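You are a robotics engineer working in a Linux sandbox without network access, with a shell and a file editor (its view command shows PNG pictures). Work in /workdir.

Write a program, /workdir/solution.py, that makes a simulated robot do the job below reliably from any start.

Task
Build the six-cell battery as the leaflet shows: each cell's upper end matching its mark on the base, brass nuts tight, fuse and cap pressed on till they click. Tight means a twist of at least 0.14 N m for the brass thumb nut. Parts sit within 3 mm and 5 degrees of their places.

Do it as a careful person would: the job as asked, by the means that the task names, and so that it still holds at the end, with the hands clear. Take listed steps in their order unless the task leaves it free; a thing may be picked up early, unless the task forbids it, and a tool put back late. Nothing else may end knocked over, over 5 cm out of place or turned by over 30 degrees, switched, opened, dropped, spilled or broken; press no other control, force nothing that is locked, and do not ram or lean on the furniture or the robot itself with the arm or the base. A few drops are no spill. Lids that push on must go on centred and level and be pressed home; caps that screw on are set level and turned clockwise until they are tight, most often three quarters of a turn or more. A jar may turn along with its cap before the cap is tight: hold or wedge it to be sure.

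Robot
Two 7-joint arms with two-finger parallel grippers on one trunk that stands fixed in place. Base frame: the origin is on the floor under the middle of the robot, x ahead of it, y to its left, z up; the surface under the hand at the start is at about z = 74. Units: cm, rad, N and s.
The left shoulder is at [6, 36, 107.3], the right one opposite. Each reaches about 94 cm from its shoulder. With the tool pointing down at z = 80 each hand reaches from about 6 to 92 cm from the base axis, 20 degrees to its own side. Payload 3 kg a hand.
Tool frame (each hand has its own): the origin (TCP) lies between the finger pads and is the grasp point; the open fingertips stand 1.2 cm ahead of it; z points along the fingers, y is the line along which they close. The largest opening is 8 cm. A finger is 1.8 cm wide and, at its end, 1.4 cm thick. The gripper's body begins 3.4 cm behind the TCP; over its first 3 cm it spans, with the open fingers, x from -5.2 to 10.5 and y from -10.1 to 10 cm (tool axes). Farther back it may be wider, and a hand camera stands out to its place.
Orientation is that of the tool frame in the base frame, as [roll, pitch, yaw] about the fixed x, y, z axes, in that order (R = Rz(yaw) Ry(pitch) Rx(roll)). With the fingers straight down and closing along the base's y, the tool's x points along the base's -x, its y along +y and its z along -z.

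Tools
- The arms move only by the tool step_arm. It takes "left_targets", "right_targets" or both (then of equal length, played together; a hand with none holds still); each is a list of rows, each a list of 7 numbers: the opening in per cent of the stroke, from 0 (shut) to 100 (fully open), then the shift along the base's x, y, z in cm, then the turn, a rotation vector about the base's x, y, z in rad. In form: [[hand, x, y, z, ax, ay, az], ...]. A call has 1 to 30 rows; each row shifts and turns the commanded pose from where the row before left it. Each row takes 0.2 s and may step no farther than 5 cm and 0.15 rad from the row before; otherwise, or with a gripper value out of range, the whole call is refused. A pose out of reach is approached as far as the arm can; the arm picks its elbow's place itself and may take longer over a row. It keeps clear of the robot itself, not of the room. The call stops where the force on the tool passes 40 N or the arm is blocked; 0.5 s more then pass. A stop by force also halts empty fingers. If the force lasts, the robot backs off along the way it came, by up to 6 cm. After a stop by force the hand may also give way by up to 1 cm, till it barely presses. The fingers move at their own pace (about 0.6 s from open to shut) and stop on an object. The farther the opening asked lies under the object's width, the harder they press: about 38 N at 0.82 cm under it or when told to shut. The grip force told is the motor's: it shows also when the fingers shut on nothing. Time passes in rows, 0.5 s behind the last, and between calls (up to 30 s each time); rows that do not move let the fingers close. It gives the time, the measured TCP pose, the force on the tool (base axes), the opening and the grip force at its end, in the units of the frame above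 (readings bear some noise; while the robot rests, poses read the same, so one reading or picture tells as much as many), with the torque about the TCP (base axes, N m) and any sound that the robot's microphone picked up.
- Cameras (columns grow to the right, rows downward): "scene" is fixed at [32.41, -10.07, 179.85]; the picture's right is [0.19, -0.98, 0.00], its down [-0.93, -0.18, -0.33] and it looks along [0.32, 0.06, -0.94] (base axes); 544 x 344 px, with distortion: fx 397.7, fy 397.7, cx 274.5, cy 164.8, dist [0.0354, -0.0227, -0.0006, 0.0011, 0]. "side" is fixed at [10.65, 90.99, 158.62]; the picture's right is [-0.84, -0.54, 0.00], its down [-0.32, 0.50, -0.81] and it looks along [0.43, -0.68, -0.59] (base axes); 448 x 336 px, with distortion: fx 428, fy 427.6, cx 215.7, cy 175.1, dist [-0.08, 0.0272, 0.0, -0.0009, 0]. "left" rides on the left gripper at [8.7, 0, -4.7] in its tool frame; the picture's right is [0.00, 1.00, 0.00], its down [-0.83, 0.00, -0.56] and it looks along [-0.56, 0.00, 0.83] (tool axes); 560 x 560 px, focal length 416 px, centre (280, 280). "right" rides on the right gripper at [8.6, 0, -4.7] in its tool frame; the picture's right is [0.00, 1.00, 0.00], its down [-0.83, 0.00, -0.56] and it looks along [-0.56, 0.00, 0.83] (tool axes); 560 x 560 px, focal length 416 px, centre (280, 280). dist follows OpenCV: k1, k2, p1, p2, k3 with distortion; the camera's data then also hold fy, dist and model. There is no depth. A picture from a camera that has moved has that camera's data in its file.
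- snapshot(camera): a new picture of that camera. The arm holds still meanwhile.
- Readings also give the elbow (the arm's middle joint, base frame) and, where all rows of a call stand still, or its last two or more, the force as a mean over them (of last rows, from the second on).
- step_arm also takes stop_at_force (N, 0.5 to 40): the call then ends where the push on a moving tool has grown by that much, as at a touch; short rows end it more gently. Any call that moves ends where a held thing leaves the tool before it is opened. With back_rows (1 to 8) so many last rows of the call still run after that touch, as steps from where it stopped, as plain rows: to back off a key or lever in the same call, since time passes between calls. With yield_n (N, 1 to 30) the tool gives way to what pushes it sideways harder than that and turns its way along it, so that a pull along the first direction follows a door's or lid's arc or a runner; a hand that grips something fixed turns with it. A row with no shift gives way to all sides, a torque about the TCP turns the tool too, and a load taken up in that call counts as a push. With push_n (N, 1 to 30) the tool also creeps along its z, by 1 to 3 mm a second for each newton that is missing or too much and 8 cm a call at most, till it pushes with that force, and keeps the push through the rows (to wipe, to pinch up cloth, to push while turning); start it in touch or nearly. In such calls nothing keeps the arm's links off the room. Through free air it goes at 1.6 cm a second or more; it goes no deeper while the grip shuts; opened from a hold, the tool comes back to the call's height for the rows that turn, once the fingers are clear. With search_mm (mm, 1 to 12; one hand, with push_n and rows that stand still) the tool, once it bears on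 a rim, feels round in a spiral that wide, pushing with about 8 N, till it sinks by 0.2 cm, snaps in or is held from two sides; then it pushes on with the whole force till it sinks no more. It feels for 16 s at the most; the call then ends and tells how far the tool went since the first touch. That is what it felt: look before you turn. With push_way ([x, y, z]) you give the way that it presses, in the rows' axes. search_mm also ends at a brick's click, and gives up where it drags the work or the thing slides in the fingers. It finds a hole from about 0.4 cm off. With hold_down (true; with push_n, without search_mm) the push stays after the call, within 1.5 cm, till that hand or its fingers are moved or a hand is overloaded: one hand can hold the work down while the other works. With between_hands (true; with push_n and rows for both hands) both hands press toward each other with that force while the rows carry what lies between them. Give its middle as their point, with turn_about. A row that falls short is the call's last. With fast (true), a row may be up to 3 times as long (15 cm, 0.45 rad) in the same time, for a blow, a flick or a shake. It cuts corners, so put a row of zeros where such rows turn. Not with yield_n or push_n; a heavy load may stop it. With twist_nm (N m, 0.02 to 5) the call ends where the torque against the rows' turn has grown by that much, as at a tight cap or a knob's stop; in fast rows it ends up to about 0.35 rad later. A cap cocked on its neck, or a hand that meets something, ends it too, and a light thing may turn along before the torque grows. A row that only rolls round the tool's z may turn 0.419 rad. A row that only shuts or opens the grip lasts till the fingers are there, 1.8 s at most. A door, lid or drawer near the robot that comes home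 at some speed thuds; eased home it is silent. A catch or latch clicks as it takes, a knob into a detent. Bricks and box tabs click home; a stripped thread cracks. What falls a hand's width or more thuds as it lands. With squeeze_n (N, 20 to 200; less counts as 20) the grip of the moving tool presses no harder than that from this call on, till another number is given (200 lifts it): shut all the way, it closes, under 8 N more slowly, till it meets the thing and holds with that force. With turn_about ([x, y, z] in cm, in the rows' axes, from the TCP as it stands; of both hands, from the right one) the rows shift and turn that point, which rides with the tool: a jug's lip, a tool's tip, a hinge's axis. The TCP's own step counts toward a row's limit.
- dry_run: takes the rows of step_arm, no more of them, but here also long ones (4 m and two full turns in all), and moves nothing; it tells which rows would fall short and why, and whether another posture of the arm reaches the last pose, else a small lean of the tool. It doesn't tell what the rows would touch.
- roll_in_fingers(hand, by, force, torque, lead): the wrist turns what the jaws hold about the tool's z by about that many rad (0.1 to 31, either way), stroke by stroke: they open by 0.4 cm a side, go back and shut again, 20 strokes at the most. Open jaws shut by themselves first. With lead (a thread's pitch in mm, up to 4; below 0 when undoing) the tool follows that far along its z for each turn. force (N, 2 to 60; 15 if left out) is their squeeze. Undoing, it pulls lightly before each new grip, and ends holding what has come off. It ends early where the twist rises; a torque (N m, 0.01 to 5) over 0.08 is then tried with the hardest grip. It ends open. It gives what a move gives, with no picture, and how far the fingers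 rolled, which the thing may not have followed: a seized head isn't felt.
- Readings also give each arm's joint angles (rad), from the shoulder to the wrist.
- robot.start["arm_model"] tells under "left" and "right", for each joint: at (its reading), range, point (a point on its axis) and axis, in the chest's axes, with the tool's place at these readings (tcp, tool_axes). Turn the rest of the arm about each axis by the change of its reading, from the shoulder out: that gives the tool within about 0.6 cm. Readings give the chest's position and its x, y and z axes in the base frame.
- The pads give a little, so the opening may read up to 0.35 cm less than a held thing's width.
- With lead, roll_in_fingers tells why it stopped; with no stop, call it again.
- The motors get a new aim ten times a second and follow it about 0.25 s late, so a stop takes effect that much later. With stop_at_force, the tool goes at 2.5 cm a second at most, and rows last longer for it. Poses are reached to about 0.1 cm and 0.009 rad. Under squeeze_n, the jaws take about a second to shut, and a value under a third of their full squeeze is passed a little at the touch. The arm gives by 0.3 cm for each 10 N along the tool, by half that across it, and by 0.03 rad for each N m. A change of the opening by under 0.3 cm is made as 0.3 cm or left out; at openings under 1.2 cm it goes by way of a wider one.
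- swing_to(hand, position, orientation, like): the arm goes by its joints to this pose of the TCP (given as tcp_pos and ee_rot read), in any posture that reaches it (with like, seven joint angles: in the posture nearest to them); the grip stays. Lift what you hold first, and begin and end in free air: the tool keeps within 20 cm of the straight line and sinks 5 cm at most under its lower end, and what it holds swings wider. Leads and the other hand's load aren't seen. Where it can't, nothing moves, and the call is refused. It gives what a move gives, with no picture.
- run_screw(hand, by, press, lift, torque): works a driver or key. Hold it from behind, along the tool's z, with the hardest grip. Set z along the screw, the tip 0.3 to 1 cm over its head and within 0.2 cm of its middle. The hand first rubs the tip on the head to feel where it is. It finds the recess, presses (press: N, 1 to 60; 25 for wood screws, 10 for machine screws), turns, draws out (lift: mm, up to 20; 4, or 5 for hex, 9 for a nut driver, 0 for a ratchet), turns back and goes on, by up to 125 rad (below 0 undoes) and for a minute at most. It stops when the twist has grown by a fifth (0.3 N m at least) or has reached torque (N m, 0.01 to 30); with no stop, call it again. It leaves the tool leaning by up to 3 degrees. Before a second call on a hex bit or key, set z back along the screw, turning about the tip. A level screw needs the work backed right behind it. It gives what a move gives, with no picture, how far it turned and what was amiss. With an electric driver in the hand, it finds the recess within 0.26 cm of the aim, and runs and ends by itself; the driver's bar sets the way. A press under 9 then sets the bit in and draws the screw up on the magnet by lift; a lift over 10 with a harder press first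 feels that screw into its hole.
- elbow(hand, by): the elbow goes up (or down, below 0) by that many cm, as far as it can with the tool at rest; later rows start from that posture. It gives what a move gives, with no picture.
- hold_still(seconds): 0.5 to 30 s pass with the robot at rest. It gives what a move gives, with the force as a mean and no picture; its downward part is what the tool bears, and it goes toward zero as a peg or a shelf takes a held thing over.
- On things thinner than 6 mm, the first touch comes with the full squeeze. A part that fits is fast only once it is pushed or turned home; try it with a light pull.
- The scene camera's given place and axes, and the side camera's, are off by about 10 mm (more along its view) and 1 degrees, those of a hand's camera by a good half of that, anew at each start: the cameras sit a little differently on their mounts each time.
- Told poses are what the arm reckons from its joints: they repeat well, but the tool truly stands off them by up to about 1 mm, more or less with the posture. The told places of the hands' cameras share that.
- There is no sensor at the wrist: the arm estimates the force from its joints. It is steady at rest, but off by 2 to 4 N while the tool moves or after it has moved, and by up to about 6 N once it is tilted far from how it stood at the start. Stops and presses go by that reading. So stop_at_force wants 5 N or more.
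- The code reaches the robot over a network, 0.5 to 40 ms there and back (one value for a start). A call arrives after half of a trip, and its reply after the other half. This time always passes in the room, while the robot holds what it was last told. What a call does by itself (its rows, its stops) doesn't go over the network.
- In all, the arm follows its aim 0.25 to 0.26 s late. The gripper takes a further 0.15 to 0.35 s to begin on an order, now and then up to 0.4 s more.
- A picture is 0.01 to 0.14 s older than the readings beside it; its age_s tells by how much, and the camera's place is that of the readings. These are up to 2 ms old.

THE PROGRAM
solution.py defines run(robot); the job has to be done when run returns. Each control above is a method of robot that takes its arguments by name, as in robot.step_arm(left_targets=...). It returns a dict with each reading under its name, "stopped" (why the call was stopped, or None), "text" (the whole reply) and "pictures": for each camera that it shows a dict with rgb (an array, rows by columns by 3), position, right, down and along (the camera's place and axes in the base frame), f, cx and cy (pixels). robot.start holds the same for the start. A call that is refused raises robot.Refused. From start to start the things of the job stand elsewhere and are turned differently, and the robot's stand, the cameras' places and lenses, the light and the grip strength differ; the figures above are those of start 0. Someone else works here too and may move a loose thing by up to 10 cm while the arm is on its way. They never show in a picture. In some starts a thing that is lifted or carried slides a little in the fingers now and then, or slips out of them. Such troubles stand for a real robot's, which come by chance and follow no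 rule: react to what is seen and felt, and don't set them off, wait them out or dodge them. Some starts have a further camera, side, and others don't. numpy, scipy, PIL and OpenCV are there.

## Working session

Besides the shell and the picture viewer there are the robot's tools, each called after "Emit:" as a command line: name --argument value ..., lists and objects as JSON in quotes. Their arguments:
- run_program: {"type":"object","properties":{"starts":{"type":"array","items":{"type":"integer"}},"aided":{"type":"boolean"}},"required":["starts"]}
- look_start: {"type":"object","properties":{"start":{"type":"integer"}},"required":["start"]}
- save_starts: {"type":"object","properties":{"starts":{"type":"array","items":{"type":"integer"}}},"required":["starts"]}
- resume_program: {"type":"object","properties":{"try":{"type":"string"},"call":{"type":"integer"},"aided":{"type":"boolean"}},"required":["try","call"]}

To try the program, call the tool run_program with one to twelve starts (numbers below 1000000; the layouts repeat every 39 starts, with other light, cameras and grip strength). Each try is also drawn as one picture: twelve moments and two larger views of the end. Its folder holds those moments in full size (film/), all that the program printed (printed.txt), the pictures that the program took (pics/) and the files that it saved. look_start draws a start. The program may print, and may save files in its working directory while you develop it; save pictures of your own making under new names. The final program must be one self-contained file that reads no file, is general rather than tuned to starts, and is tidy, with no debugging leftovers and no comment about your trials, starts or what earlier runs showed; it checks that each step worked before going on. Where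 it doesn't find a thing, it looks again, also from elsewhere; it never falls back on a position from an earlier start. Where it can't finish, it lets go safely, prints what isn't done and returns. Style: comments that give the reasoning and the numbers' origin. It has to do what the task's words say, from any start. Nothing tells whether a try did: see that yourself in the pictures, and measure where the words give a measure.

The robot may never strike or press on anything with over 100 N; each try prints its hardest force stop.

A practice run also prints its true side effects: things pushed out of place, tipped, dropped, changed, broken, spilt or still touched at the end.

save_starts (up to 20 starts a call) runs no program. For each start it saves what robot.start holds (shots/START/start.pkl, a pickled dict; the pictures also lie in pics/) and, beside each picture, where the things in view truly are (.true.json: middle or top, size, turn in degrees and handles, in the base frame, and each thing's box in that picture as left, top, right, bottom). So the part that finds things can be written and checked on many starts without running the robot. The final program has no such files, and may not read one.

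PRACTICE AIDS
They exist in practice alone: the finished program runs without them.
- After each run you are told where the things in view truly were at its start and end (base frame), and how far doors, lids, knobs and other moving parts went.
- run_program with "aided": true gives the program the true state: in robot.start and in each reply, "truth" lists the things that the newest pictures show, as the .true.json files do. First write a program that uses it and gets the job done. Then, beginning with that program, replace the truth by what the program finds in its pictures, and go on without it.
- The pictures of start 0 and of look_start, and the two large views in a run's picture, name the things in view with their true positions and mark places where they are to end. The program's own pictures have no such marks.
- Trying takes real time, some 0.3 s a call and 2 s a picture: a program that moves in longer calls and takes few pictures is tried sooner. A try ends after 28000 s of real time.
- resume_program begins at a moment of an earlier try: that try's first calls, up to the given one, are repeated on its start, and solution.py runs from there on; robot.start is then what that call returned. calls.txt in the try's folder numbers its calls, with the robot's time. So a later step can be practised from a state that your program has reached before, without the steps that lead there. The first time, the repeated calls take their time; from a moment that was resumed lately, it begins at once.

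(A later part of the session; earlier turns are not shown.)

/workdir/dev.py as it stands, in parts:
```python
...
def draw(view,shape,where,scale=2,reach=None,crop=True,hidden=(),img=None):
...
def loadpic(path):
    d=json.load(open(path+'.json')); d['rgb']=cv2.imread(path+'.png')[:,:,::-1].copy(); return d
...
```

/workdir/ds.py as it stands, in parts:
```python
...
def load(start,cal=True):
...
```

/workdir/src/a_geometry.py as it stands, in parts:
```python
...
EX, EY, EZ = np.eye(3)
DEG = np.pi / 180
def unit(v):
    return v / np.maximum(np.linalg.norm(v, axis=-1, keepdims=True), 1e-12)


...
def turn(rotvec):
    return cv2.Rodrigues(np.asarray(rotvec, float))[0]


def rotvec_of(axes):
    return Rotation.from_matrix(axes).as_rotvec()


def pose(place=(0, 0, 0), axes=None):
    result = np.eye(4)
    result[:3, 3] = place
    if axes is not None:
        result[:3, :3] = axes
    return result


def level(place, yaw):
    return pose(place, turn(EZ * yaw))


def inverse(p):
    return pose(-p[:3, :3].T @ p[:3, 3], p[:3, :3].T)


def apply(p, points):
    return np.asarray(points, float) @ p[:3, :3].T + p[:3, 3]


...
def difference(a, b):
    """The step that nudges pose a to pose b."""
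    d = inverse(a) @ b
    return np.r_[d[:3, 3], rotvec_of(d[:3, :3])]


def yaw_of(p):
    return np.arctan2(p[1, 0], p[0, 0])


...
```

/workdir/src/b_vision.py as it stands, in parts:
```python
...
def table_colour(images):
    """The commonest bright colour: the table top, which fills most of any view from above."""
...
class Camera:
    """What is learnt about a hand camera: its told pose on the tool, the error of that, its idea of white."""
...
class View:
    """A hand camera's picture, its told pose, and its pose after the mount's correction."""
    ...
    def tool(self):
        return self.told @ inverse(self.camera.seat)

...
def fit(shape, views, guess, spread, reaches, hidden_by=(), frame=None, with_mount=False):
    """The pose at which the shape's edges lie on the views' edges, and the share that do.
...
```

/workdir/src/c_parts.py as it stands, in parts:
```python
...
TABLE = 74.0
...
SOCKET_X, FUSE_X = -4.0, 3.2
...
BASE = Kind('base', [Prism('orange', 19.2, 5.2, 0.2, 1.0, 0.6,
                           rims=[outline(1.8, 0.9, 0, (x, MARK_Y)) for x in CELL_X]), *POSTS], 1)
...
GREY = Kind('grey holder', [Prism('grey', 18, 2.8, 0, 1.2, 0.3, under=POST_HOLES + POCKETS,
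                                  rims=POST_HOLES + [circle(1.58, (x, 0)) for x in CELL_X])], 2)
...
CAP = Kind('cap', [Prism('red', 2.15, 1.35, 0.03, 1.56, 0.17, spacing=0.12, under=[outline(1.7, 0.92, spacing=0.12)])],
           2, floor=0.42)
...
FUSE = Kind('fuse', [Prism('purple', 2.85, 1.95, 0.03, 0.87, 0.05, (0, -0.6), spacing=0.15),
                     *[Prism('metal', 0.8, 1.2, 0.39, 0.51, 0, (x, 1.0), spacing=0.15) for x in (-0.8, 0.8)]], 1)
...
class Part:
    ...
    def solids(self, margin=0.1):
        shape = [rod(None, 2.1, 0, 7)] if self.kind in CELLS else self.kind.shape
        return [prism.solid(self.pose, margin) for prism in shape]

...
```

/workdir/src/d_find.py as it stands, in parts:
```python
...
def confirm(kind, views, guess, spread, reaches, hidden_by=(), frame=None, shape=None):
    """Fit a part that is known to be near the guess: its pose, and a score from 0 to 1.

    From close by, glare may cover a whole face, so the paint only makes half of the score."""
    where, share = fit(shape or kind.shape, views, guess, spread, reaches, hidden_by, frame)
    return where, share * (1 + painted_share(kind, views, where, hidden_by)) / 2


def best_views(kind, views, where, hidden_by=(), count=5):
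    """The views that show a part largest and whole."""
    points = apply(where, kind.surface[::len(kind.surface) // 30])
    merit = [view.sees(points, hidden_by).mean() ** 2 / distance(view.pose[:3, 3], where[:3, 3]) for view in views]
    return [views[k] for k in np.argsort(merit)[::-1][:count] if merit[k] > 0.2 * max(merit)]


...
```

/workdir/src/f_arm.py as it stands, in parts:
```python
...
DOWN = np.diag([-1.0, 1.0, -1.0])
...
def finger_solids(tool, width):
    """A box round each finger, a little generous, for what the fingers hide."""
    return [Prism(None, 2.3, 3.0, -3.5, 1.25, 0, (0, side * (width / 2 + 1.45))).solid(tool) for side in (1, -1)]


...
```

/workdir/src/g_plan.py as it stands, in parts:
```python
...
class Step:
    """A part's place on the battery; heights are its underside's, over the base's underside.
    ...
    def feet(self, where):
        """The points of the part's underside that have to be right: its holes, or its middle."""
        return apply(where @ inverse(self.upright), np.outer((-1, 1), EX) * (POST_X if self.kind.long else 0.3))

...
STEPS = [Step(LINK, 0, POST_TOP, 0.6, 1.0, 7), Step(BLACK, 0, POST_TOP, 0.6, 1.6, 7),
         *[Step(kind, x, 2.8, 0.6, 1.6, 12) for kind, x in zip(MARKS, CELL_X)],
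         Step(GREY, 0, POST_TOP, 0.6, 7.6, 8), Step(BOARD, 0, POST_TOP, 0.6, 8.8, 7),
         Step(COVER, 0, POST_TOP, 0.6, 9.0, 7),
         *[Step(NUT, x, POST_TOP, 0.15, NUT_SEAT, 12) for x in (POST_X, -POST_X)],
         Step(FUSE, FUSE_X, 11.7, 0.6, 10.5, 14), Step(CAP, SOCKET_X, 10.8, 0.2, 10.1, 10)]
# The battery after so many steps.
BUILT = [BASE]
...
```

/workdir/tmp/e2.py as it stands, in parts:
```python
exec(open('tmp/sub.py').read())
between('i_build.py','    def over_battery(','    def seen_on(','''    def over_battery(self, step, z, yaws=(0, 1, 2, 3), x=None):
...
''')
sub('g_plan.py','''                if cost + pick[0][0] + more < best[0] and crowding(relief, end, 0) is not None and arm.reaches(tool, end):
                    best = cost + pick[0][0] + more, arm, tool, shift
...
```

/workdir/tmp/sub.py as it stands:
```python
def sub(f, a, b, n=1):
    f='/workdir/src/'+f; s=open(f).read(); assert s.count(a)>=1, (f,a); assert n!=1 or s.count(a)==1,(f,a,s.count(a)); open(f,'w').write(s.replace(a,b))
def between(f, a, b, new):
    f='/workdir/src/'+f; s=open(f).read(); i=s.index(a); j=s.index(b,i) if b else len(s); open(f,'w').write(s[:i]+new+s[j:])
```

View /workdir/pics/a.png

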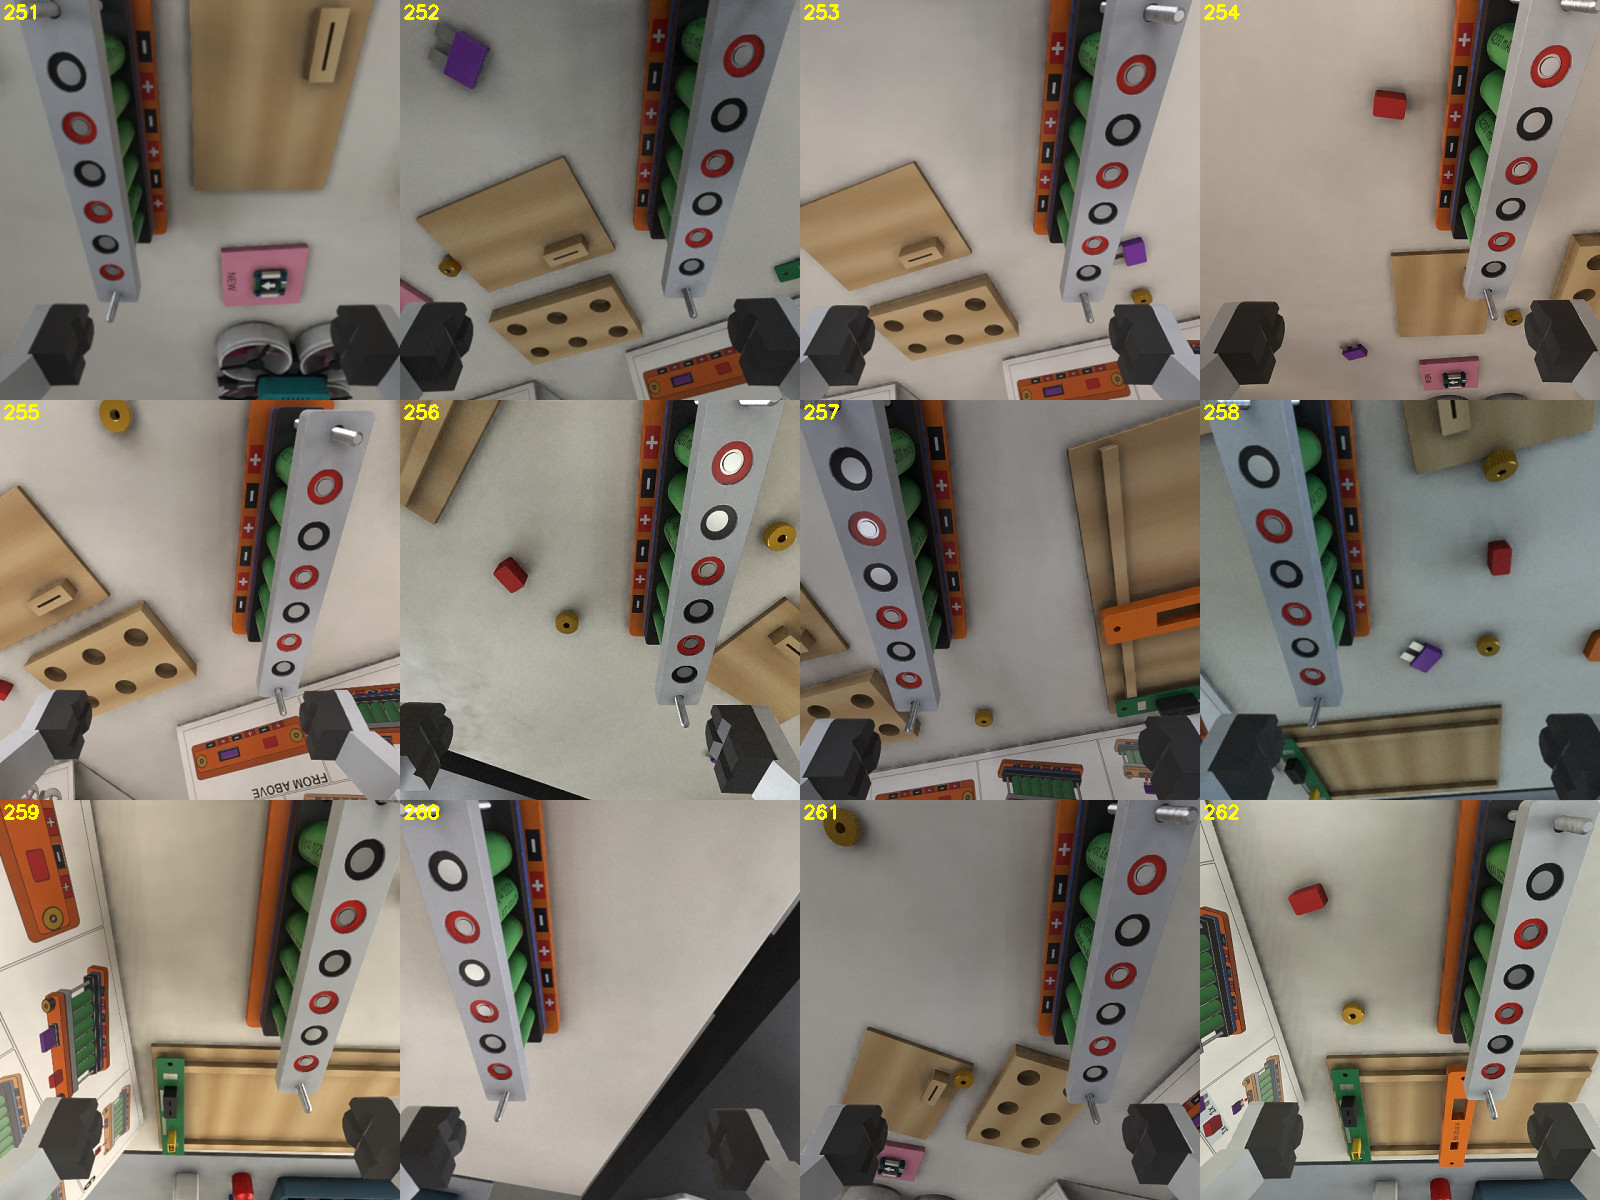

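View /workdir/pics/b.png

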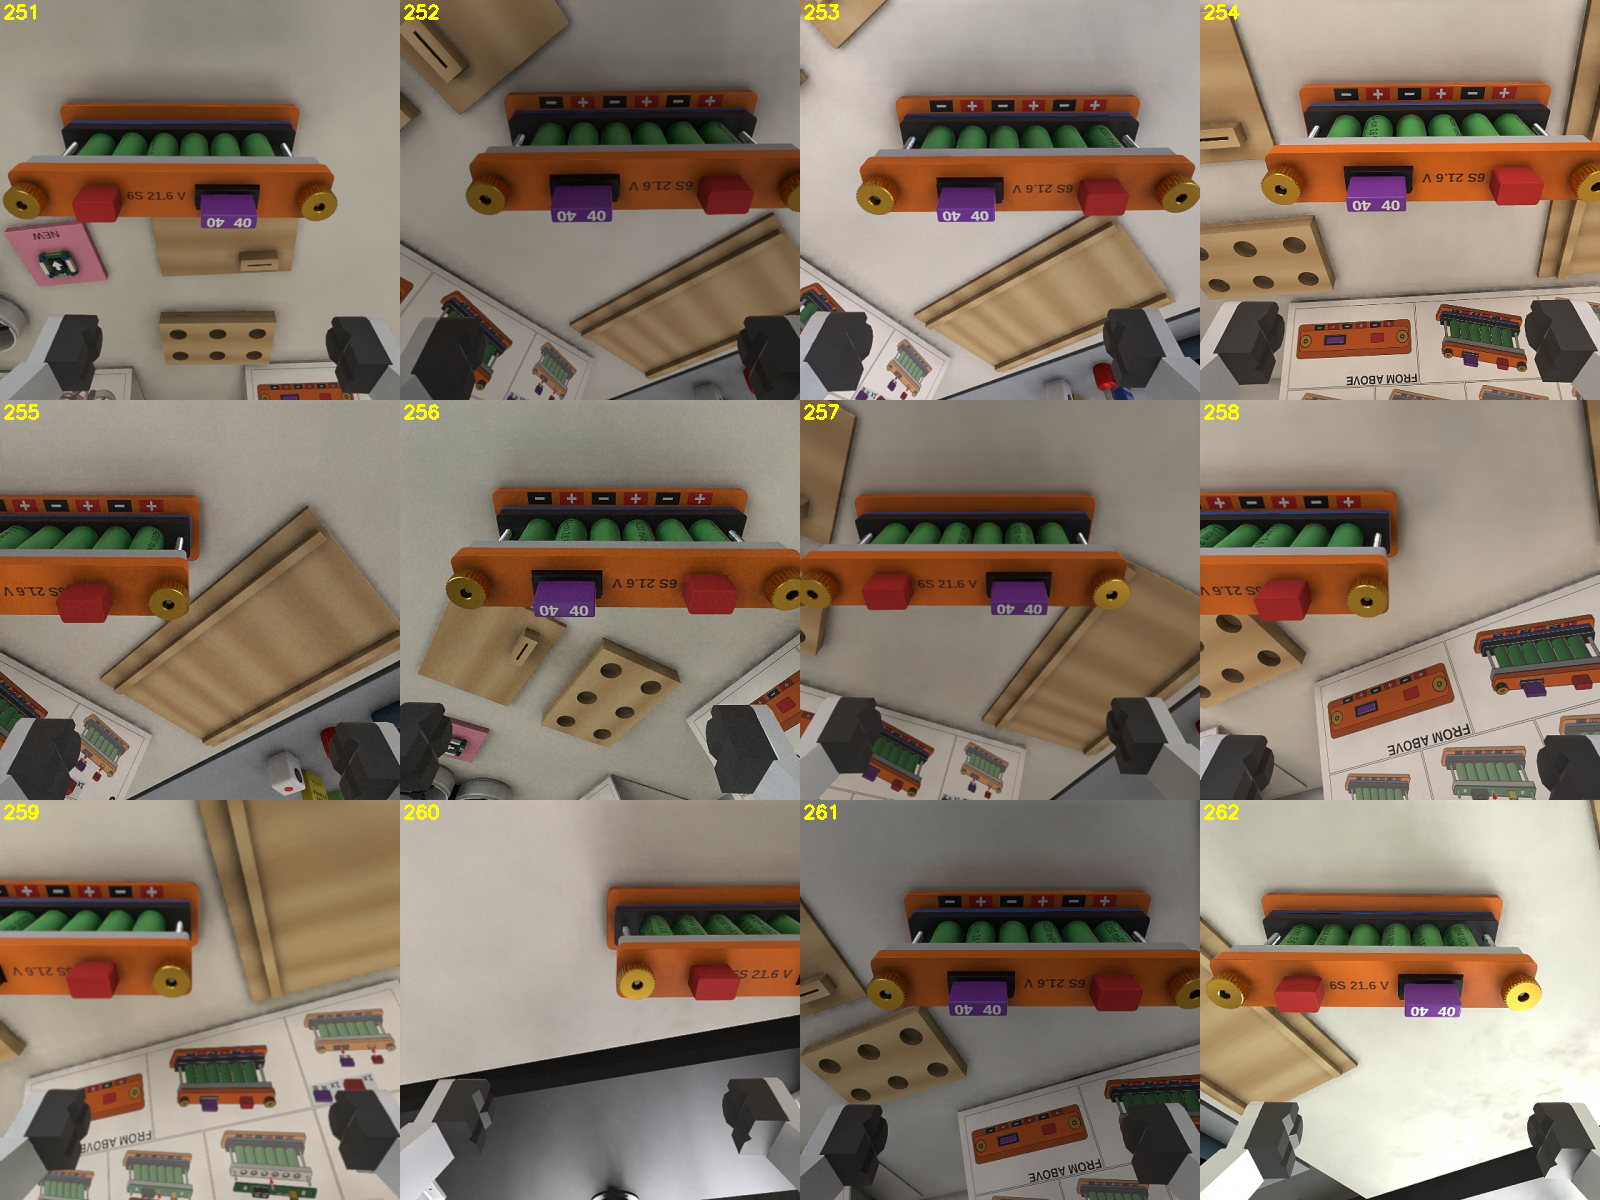

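```bash
cd /workdir && cat > tmp/ed.py <<'EOF'
exec(open('tmp/sub.py').read())
sub('g_plan.py','Step(FUSE, FUSE_X, 11.7, 0.6, 10.5, 14), Step(CAP','''# The fuse's catch stops it 8 mm in, and the arm then gives way by up to 3 mm.
         Step(FUSE, FUSE_X, 11.7, 0.3, 10.5, 14), Step(CAP''')
EOF
python3 tmp/ed.py; sed -n 150,162p src/g_plan.py
cat > tmp/tl.py <<'EOF'
# timeline of a final-build run from its pictures: one letter for each picture
import sys,glob,json,numpy as np,itertools
a=-0.5975; Rc=np.array([[np.cos(a),0,np.sin(a)],[0,1,0],[-np.sin(a),0,np.cos(a)]])@np.array([[0,-1,0],[1,0,0],[0,0,1]])
for run in sorted(glob.glob('/workdir/runs/'+sys.argv[1]+'*')):
    fs=sorted(glob.glob(run+'/pics/*.json'),key=lambda f:int(f.split('/')[-1].split('_')[0])); P=[]
    for f in fs:
        if f.split('/')[-1].startswith('000'): continue
        j=json.load(open(f)); R=np.column_stack([j[k] for k in ('right','down','along')])@Rc.T
        P.append(np.r_[np.array(j['position'])-R@np.array([8.572,0,-4.748]),R[2,2],j['position'][2]])
    P=np.array(P); z=P[:,2]
    surveys=int((P[:,4]>108).sum()/24)
    # an insertion: three pictures in a column, each lower
    ins=[k for k in range(len(P)-2) if np.ptp(P[k:k+3,:2],axis=0).max()<1.1 and 0.4<z[k]-z[k+1]<12 and z[k+1]-z[k+2]>0.1 and (k<2 or 9<np.linalg.norm(P[k-1,:2]-P[k-2,:2])<14)]
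    takes=sum(1 for k in range(len(P)-1) if np.linalg.norm(P[k,:2]-P[k+1,:2])<1.7 and 0.1<z[k+1]-z[k]<1.3 and z[k]<84.5)
    print(run[-3:],'pictures',len(P),'surveys',surveys,'insertions',len(ins),'takes',takes)
EOF
python3 tmp/tl.py 057; python3 tmp/tl.py 048
```

```text
MARKS = (PLUS, MINUS) * 3
STEPS = [Step(LINK, 0, POST_TOP, 0.6, 1.0, 7), Step(BLACK, 0, POST_TOP, 0.6, 1.6, 7),
         *[Step(kind, x, 2.8, 0.6, 1.6, 12) for kind, x in zip(MARKS, CELL_X)],
         Step(GREY, 0, POST_TOP, 0.6, 7.6, 8), Step(BOARD, 0, POST_TOP, 0.6, 8.8, 7),
         Step(COVER, 0, POST_TOP, 0.6, 9.0, 7),
         *[Step(NUT, x, POST_TOP, 0.15, NUT_SEAT, 12) for x in (POST_X, -POST_X)],
         # The fuse's catch stops it 8 mm in, and the arm then gives way by up to 3 mm.
         Step(FUSE, FUSE_X, 11.7, 0.3, 10.5, 14), Step(CAP, SOCKET_X, 10.8, 0.2, 10.1, 10)]
# The battery after so many steps.
BUILT = [BASE]
for next_step in STEPS:
    # From above, it is the cover that gives the battery away, once that is on.
    BUILT.append(Kind('base', BUILT[-1].shape + next_step.shape, 1, floor=0.25,
251 pictures 336 surveys 3 insertions 15 takes 20
252 pictures 275 surveys 1 insertions 15 takes 17
253 pictures 266 surveys 1 insertions 17 takes 15
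254 pictures 309 surveys 2 insertions 17 takes 18
255 pictures 315 surveys 3 insertions 15 takes 15
256 pictures 290 surveys 2 insertions 15 takes 16
257 pictures 301 surveys 2 insertions 15 takes 16
258 pictures 449 surveys 4 insertions 29 takes 24
259 pictures 269 surveys 1 insertions 16 takes 16
260 pictures 613 surveys 3 insertions 59 takes 31
261 pictures 268 surveys 1 insertions 14 takes 17
262 pictures 300 surveys 2 insertions 15 takes 16
200 pictures 370 surveys 4 insertions 15 takes 18
201 pictures 787 surveys 19 insertions 25 takes 21
202 pictures 308 surveys 2 insertions 16 takes 17
203 pictures 277 surveys 1 insertions 17 takes 17
204 pictures 292 surveys 2 insertions 15 takes 16
205 pictures 291 surveys 2 insertions 15 takes 18
206 pictures 327 surveys 3 insertions 15 takes 17
207 pictures 293 surveys 2 insertions 16 takes 17
208 pictures 358 surveys 4 insertions 17 takes 17
209 pictures 316 surveys 2 insertions 19 takes 18
210 pictures 285 surveys 2 insertions 15 takes 16
211 pictures 336 surveys 3 insertions 20 takes 16
```

```bash
cd /workdir && cat >> tmp/tl.py <<'EOF'
    if len(sys.argv)>2:
        ns=[f.split('/')[-1].split('_')[0] for f in fs if not f.split('/')[-1].startswith('000')]
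        print(' '.join(f"{ns[k]}:{P[k,0]:.1f},{P[k,1]:.1f} {z[k+1]:.1f}>{z[k+2]:.1f} |" for k in ins))
EOF
python3 tmp/tl.py 057_start258 v
```

```text
258 pictures 449 surveys 4 insertions 29 takes 24
224:69.2,4.0 86.7>85.0 | 259:69.1,4.0 87.0>85.4 | 300:69.5,5.8 83.7>82.2 | 460:69.1,3.4 83.9>82.3 | 493:68.7,1.2 82.9>82.6 | 509:68.8,1.2 83.3>82.6 | 524:68.8,0.9 83.4>81.7 | 564:68.5,-1.2 84.1>82.4 | 601:68.1,-3.5 84.0>82.3 | 637:67.6,-6.3 83.8>82.2 | 784:68.1,-4.0 87.0>86.5 | 804:68.0,-4.0 87.0>86.6 | 818:68.0,-4.2 87.1>86.5 | 852:68.1,-4.0 87.2>86.5 | 872:68.1,-4.0 87.0>86.5 | 891:68.1,-4.1 87.0>86.6 | 926:68.0,-4.2 87.0>86.5 | 942:68.1,-4.0 87.0>86.5 | 957:68.0,-4.2 87.0>86.5 | 993:67.9,-4.2 87.5>87.0 | 1012:67.9,-4.0 87.6>87.0 | 1031:68.0,-4.4 87.5>85.9 | 1068:68.1,-3.5 87.0>86.9 | 1086:68.0,-3.4 87.3>85.8 | 1122:68.1,-3.9 86.8>85.2 | 1160:67.2,-8.1 86.6>85.7 | 1251:71.8,7.5 86.7>85.9 | 1553:67.1,-2.8 87.5>86.0 | 1599:71.0,3.3 87.0>85.9 |
```

```bash
cd /workdir && python3 - <<'EOF'
import cv2,numpy as np,glob
run='runs/057_start258/pics/'
fs=sorted(glob.glob(run+'*.png'),key=lambda f:int(f.split('/')[-1].split('_')[0]))
ns=[int(f.split('/')[-1].split('_')[0]) for f in fs]
out=[]
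for n in (784,852,926,1031):
  for d in (1,2):
    k=ns.index(n)+d
    im=cv2.imread(fs[k])[:,130:430].copy(); im=cv2.resize(im,None,fx=1.3,fy=1.3,interpolation=cv2.INTER_CUBIC); cv2.putText(im,fs[k].split('/')[-1],(3,16),0,0.6,(0,255,255),1); out.append(im)
cv2.imwrite('pics/a.png',np.vstack([np.hstack(out[k:k+4]) for k in range(0,8,4)]))
EOF
```

```text
(no output)
```

View /workdir/pics/a.png

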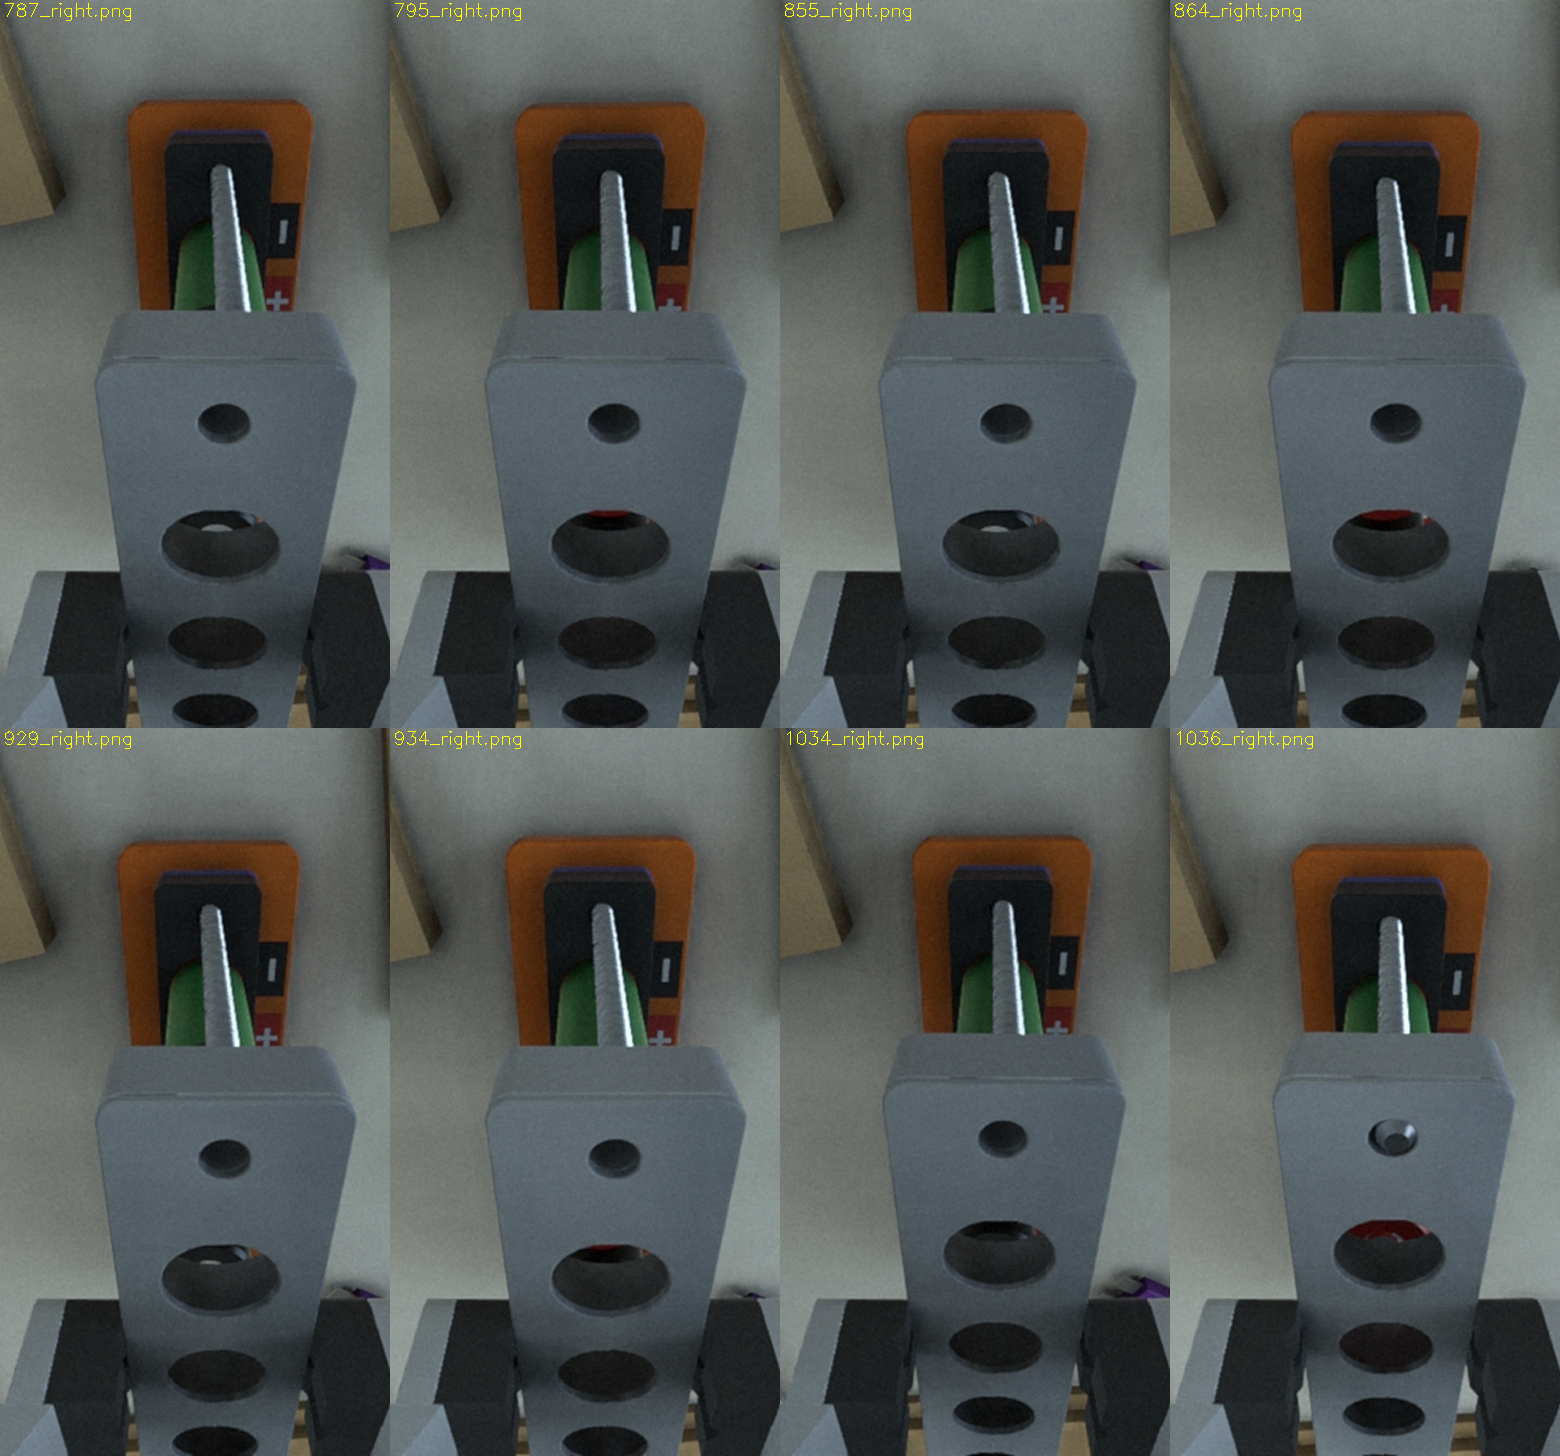

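```bash
cd /workdir && sed -n 70,110p src/c_parts.py; cat > tmp/g258.py <<'EOF'
from dev import *
run='runs/057_start258/pics/'
fs=[f for f in sorted(glob.glob(run+'*_right.png'),key=lambda f:int(f.split('/')[-1].split('_')[0])) if not f.split('/')[-1].startswith('000')]
ns=[int(f.split('/')[-1].split('_')[0]) for f in fs]
cam=Camera()
def V(k,width=8.0):
    p=loadpic(fs[k][:-4]); v=View(p,cam); v.solids=finger_solids(v.tool,width); return v
first=[V(k) for k in range(22)]
cam.white=table_colour([v.rgb for v in first[:12]])
for k,v in enumerate(first): print(ns[k],v.tool[:3,3],end=' ')
base=level((69.8,3.8,74),172*DEG)
close=first[12:19]
views=close+best_views(BASE,first[:12],base)
where,share=fit(BASE.shape,views,base,[1,1,0.002,0.003,0.003,0.1],(1.5,1,*(0.5,0.25,0.1,0.05)*3),with_mount=True)
print('\nCAL',share,where[:3,3],difference(np.eye(4),cam.mount))
EOF
export PYTHONPATH=$PYTHONPATH:/workdir; python3 tmp/g258.py
```

```text
    return where[2, 2] < 0.7


POST_X, POST_TOP, NUT_SEAT = 8.2, 10.8, 10.0
CELL_X = np.arange(6) * 2.4 - 6
MARK_Y = -2.0
SOCKET_X, FUSE_X = -4.0, 3.2
POST_HOLES = [circle(0.56, (x, 0)) for x in (-POST_X, POST_X)]
POCKETS = [circle(2.17, (x, 0)) for x in CELL_X]
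PADS = [outline(3.8, 1.2, 0.45, (x, 0)) for x in (-4.8, 0, 4.8)]
WINDOWS = [outline(1.72, 0.95, 0, (SOCKET_X, 0)), outline(3.76, 1.52, 0, (FUSE_X, 0))]
POSTS = [rod('metal', 0.5, 1.0, POST_TOP - 0.1, (x, 0)) for x in (-POST_X, POST_X)]


def cell(name, bottom, top):
    return Kind(name, [rod('green', 2.1, 1.1, 5.9), rod(bottom, 2.1, 0.08, 1.1), rod(top, 2.1, 5.9, 6.9),
                       rod(top, 1.9, 6.95, 7.0, rims=[circle(0.96)])], 0, sign=2, floor=0.24)


BASE = Kind('base', [Prism('orange', 19.2, 5.2, 0.2, 1.0, 0.6,
                           rims=[outline(1.8, 0.9, 0, (x, MARK_Y)) for x in CELL_X]), *POSTS], 1)
LINK = Kind('link strip', [Prism('blue', 18, 2.8, 0, 0.6, 0.3, rims=POST_HOLES + PADS, under=POST_HOLES)], 2)
BLACK = Kind('black holder', [Prism('black', 18, 2.8, 0, 1.2, 0.3, rims=POST_HOLES + POCKETS,
                                    under=POST_HOLES + POCKETS)], 2)
GREY = Kind('grey holder', [Prism('grey', 18, 2.8, 0, 1.2, 0.3, under=POST_HOLES + POCKETS,
                                  rims=POST_HOLES + [circle(1.58, (x, 0)) for x in CELL_X])], 2)
BOARD = Kind('contact board', [
    Prism('green', 18, 2.8, 0, 0.2, 0.3, under=POST_HOLES,
          rims=POST_HOLES + [outline(0.84, 1.4, 0, (x, 0)) for x in (-6.4, 6.4)]),
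    Prism('brass', 1.6, 0.84, 0.2, 2.0, 0.05, (SOCKET_X, 0), spacing=0.15),
    Prism('black', 3.6, 1.4, 0.2, 1.7, 0.1, (FUSE_X, 0))], 1, floor=0.3)
COVER = Kind('cover', [Prism('orange', 18.4, 3.2, 0, 1.0, 0.5, rims=POST_HOLES + WINDOWS,
                             under=POST_HOLES + WINDOWS)], 1)
# All that tells these two from their plain undersides: the link strip's pads, the cover's line of print.
TOP_MARKS = {LINK: PADS, COVER: [outline(3.4, 0.3, 0, (-0.9, 0), spacing=0.08)]}
# Cells are named for the end that is up: red is plus, black is minus.
PLUS, MINUS = cell('plus cell', 'black', 'red'), cell('minus cell', 'red', 'black')
NUT = Kind('nut', [rod('brass', 1.98, 0.38, 1.12, spacing=0.15),
                   rod('brass', 1.3, 0, 0.38, spacing=0.15, under=[circle(0.61)]),
                   rod('brass', 1.88, 1.14, 1.2, rims=[circle(0.61)], spacing=0.1)], 0)
CAP = Kind('cap', [Prism('red', 2.15, 1.35, 0.03, 1.56, 0.17, spacing=0.12, under=[outline(1.7, 0.92, spacing=0.12)])],
37 [ 45.585 -32.019 113.443] 39 [ 45.515 -17.993 113.465] 41 [ 45.536  -4.011 113.427] 43 [ 43.139  -4.002 107.648] 46 [ 43.16  -17.982 107.679] 48 [ 43.151 -32.016 107.639] 50 [ 52.751 -32.009 108.852] 52 [ 52.759 -17.94  108.848] 55 [ 52.826  -4.069 108.946] 57 [ 68.723  -3.968 108.783] 59 [ 68.732 -18.041 108.842] 62 [ 68.769 -32.08  108.899] 88 [69.463  3.309 98.775] 90 [69.403  3.748 98.861] 93 [70.983  2.392 92.881] 95 [68.509 -2.21  93.845] 97 [55.775 -3.487 97.202] 100 [55.3    9.986 97.208] 102 [67.678  9.296 93.828] 175 [ 49.013 -34.738 109.439] 177 [ 48.985 -20.752 109.499] 179 [ 49.057  -6.865 109.472] 
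CAL 0.8506934198878725 [69.896  3.803 74.001] [-0.262  0.026  0.673  0.003 -0.006  0.001]
```

```bash
cd /workdir && cat >> tmp/g258.py <<'EOF'
kind=BUILT[8]; step=STEPS[8]
def locate(views,g,shape=None):
    spread=np.array([1,1,0.5,0.015,0.015,0.1]); guess=level((*g[:2,3],TABLE),yaw_of(g)); best=(guess,0)
    for reaches in ((0.6, 0.3, 0.15, 0.07, 0.05), (1.8, 1.2, 0.6, 0.3, 0.15, 0.07, 0.05)):
        best=max(best,confirm(kind,views,guess,spread*reaches[0],reaches,[],guess,shape or kind.shape),key=lambda f:f[1])
        if best[1]>0.44: break
    return best
g=level((68.6,0,74),-97*DEG); ims=[]
for n in (784,804,818,852,872,891,926,942,957,993,1012,1031):
    k=ns.index(n); A,B,C,D,E=[V(k+d,2.75) for d in (-2,-1,0,1,2)]
    # guess from the tool: 4 cm toward the camera
    t=D.tool; ax=t[:3,0]*(1,1,0); yaw=np.arctan2(ax[1],ax[0]); mid=t[:3,3]-4*unit(ax)
    g=level((*mid[:2],74),yaw)
    held=inverse(t)@level((*mid[:2],74+11.25),yaw)
    def inhand(v,held):
        pads=v.tool@pose((0,0,0.6)); w,s=confirm(GREY,[v],v.tool@held,[0.3,0.1,0.3,0.01,0.1,0.01],(0.3,0.15,0.07,0.04),(),pads); return inverse(v.tool)@w,s
    held,s=inhand(C,held); held,s=inhand(D,held)
    for v in (A,B,D): v.solids+=Part(GREY,v.tool@held).solids()
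    b,sb=locate([A,B],g); b,sb=locate([A,B,D],b)
    h2,s2=inhand(E,held)
    print(n,'held %.2f'%s,held[:3,3],rotvec_of(held[:3,:3]@DOWN)/DEG,'bat %.2f'%sb,b[:3,3],rotvec_of(b[:3,:3]@turn(-yaw_of(b)*EZ))/DEG,'feet',apply(inverse(b),step.feet(E.tool@h2)).ravel())
    if n in (784,1031):
        ims+=[cv2.resize(draw(v,kind.shape,b,2,crop=False,img=draw(v,GREY.shape,v.tool@held,2,crop=False) if v is D else None),(700,700),interpolation=cv2.INTER_AREA) for v in (A,D)]
cv2.imwrite('pics/a.png',np.vstack([np.hstack(ims[:2]),np.hstack(ims[2:])]))
EOF
export PYTHONPATH=$PYTHONPATH:/workdir; python3 tmp/g258.py | tail -12
```

```text
784 held 0.80 [-3.991  0.072  1.632] [ -0.148   1.742 179.806] bat 0.66 [68.535 -0.115 74.134] [-0.305  0.345 -0.001] feet [-8.231  0.088 10.903  8.167  0.042 10.648]
804 held 0.88 [-3.997  0.08   1.631] [ -0.207   2.115 179.767] bat 0.62 [68.57  -0.119 74.127] [-0.289  0.3   -0.001] feet [-8.348  0.129 10.894  8.051  0.098 10.727]
818 held 0.84 [-3.998  0.079  1.629] [ -0.284   2.136 179.771] bat 0.62 [68.558 -0.108 74.12 ] [-0.331  0.467 -0.001] feet [-8.179 -0.016 10.93   8.218 -0.013 10.612]
852 held 0.84 [-4.056  0.031  1.641] [   0.766   -0.798 -179.804] bat 0.65 [68.541 -0.091 74.091] [-0.347  0.475 -0.002] feet [-8.19  -0.043 10.876  8.208  0.023 10.657]
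872 held 0.87 [-4.057  0.035  1.635] [   0.925   -0.865 -179.841] bat 0.66 [68.555 -0.106 74.095] [-0.299  0.504 -0.001] feet [-8.224 -0.136 10.836  8.174 -0.048 10.598]
891 held 0.88 [-4.07   0.039  1.616] [   1.421   -0.782 -179.911] bat 0.67 [68.546 -0.129 74.114] [-0.166  0.418 -0.001] feet [-8.299  0.13  10.876  8.1    0.181 10.741]
926 held 0.84 [-4.069  0.038  1.596] [ -0.145  -0.325 179.925] bat 0.62 [68.558 -0.075 74.132] [-0.343  0.162 -0.   ] feet [-8.197  0.046 10.829  8.202  0.061 10.646]
942 held 0.84 [-4.075  0.043  1.596] [ -0.227  -0.075 179.905] bat 0.66 [68.55  -0.109 74.168] [-0.202  0.308 -0.001] feet [-8.356  0.103 10.851  8.043  0.042 10.692]
957 held 0.84 [-4.073  0.043  1.593] [ -0.297  -0.251 179.894] bat 0.65 [68.572 -0.106 74.122] [-0.289  0.502 -0.001] feet [-8.115  0.104 10.89   8.284  0.069 10.649]
993 held 0.90 [-4.127  0.063  2.195] [  1.566   1.679 179.906] bat 0.60 [68.57  -0.083 74.095] [-0.215  0.299 -0.001] feet [-8.266  0.144 10.904  8.133  0.025 10.706]
1012 held 0.90 [-4.135  0.066  2.193] [  1.421   1.946 179.899] bat 0.65 [68.546 -0.123 74.115] [-0.361  0.478 -0.002] feet [-8.345 -0.038 10.89   8.054 -0.007 10.683]
1031 held 0.87 [-4.139  0.065  2.186] [  1.266   1.901 179.907] bat 0.61 [68.552 -0.134 74.118] [-0.142  0.366 -0.001] feet [-8.177 -0.061  9.721  8.222 -0.002  9.549]
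```

```bash
cd /workdir && python3 - <<'EOF'
s=open('tmp/g258.py').read()
s=s.replace("    h2,s2=inhand(E,held)","""    h2,s2=inhand(E,held)
    rigid=[copy.copy(p) for p in kind.shape]
    for p in rigid[len(BUILT[2].shape):]: p.paint=None
    b2,sb2=locate([A,B],g,rigid); b2,sb2=locate([A,B,D],b2,rigid)
    print('      no cells %.2f'%sb2,b2[:3,3],rotvec_of(b2[:3,:3]@turn(-yaw_of(b2)*EZ))/DEG,'feet',apply(inverse(b2),step.feet(E.tool@h2)).ravel())""")
s=s.replace("print(n,'held %.2f'%s,held[:3,3],rotvec_of(held[:3,:3]@DOWN)/DEG,","print(n,")
open('tmp/g258.py','w').write(s)
EOF
export PYTHONPATH=$PYTHONPATH:/workdir; python3 tmp/g258.py | tail -24
```

```text
      no cells 0.66 [68.565 -0.092 74.094] [ 0.052 -0.268 -0.   ] feet [-8.29   0.161 10.876  8.11   0.121 10.751]
784 bat 0.66 [68.535 -0.115 74.134] [-0.305  0.345 -0.001] feet [-8.231  0.088 10.903  8.167  0.042 10.648]
      no cells 0.69 [68.581 -0.099 74.035] [0.042 0.1   0.   ] feet [-8.395  0.15  10.932  8.005  0.116 10.869]
804 bat 0.62 [68.57  -0.119 74.127] [-0.289  0.3   -0.001] feet [-8.348  0.129 10.894  8.051  0.098 10.727]
      no cells 0.65 [68.598 -0.092 74.081] [ 0.078 -0.256 -0.   ] feet [-8.257  0.053 10.895  8.143  0.089 10.726]
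818 bat 0.62 [68.558 -0.108 74.12 ] [-0.331  0.467 -0.001] feet [-8.179 -0.016 10.93   8.218 -0.013 10.612]
      no cells 0.70 [68.567 -0.06  74.036] [ 0.203 -0.253 -0.   ] feet [-8.28   0.058 10.836  8.12   0.116 10.804]
852 bat 0.65 [68.541 -0.091 74.091] [-0.347  0.475 -0.002] feet [-8.19  -0.043 10.876  8.208  0.023 10.657]
      no cells 0.67 [68.586 -0.087 74.056] [ 0.129 -0.271 -0.   ] feet [-8.304 -0.038 10.796  8.096  0.058 10.714]
872 bat 0.66 [68.555 -0.106 74.095] [-0.299  0.504 -0.001] feet [-8.224 -0.136 10.836  8.174 -0.048 10.598]
      no cells 0.69 [68.582 -0.119 74.094] [ 0.239 -0.208 -0.   ] feet [-8.378  0.177 10.822  8.022  0.274 10.83 ]
891 bat 0.67 [68.546 -0.129 74.114] [-0.166  0.418 -0.001] feet [-8.299  0.13  10.876  8.1    0.181 10.741]
      no cells 0.68 [68.58  -0.058 74.032] [-0.02  -0.189 -0.   ] feet [-8.247  0.073 10.875  8.152  0.107 10.799]
926 bat 0.62 [68.558 -0.075 74.132] [-0.343  0.162 -0.   ] feet [-8.197  0.046 10.829  8.202  0.061 10.646]
      no cells 0.66 [68.565 -0.09  74.102] [0.058 0.066 0.   ] feet [-8.391  0.127 10.874  8.009  0.067 10.799]
942 bat 0.66 [68.55  -0.109 74.168] [-0.202  0.308 -0.001] feet [-8.356  0.103 10.851  8.043  0.042 10.692]
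      no cells 0.68 [68.59  -0.085 74.102] [ 0.102 -0.317 -0.   ] feet [-8.189  0.245 10.835  8.211  0.18  10.743]
957 bat 0.65 [68.572 -0.106 74.122] [-0.289  0.502 -0.001] feet [-8.115  0.104 10.89   8.284  0.069 10.649]
      no cells 0.67 [68.595 -0.06  73.982] [0.137 0.072 0.   ] feet [-8.313  0.147 10.96   8.086  0.045 10.872]
993 bat 0.60 [68.57  -0.083 74.095] [-0.215  0.299 -0.001] feet [-8.266  0.144 10.904  8.133  0.025 10.706]
      no cells 0.68 [68.592 -0.109 74.096] [ 0.05  -0.295 -0.   ] feet [-8.423  0.028 10.832  7.976  0.104 10.776]
1012 bat 0.65 [68.546 -0.123 74.115] [-0.361  0.478 -0.002] feet [-8.345 -0.038 10.89   8.054 -0.007 10.683]
      no cells 0.63 [68.557 -0.115 74.018] [0.084 0.238 0.   ] feet [-8.199 -0.041  9.786  8.201  0.005  9.684]
1031 bat 0.61 [68.552 -0.134 74.118] [-0.142  0.366 -0.001] feet [-8.177 -0.061  9.721  8.222 -0.002  9.549]
```

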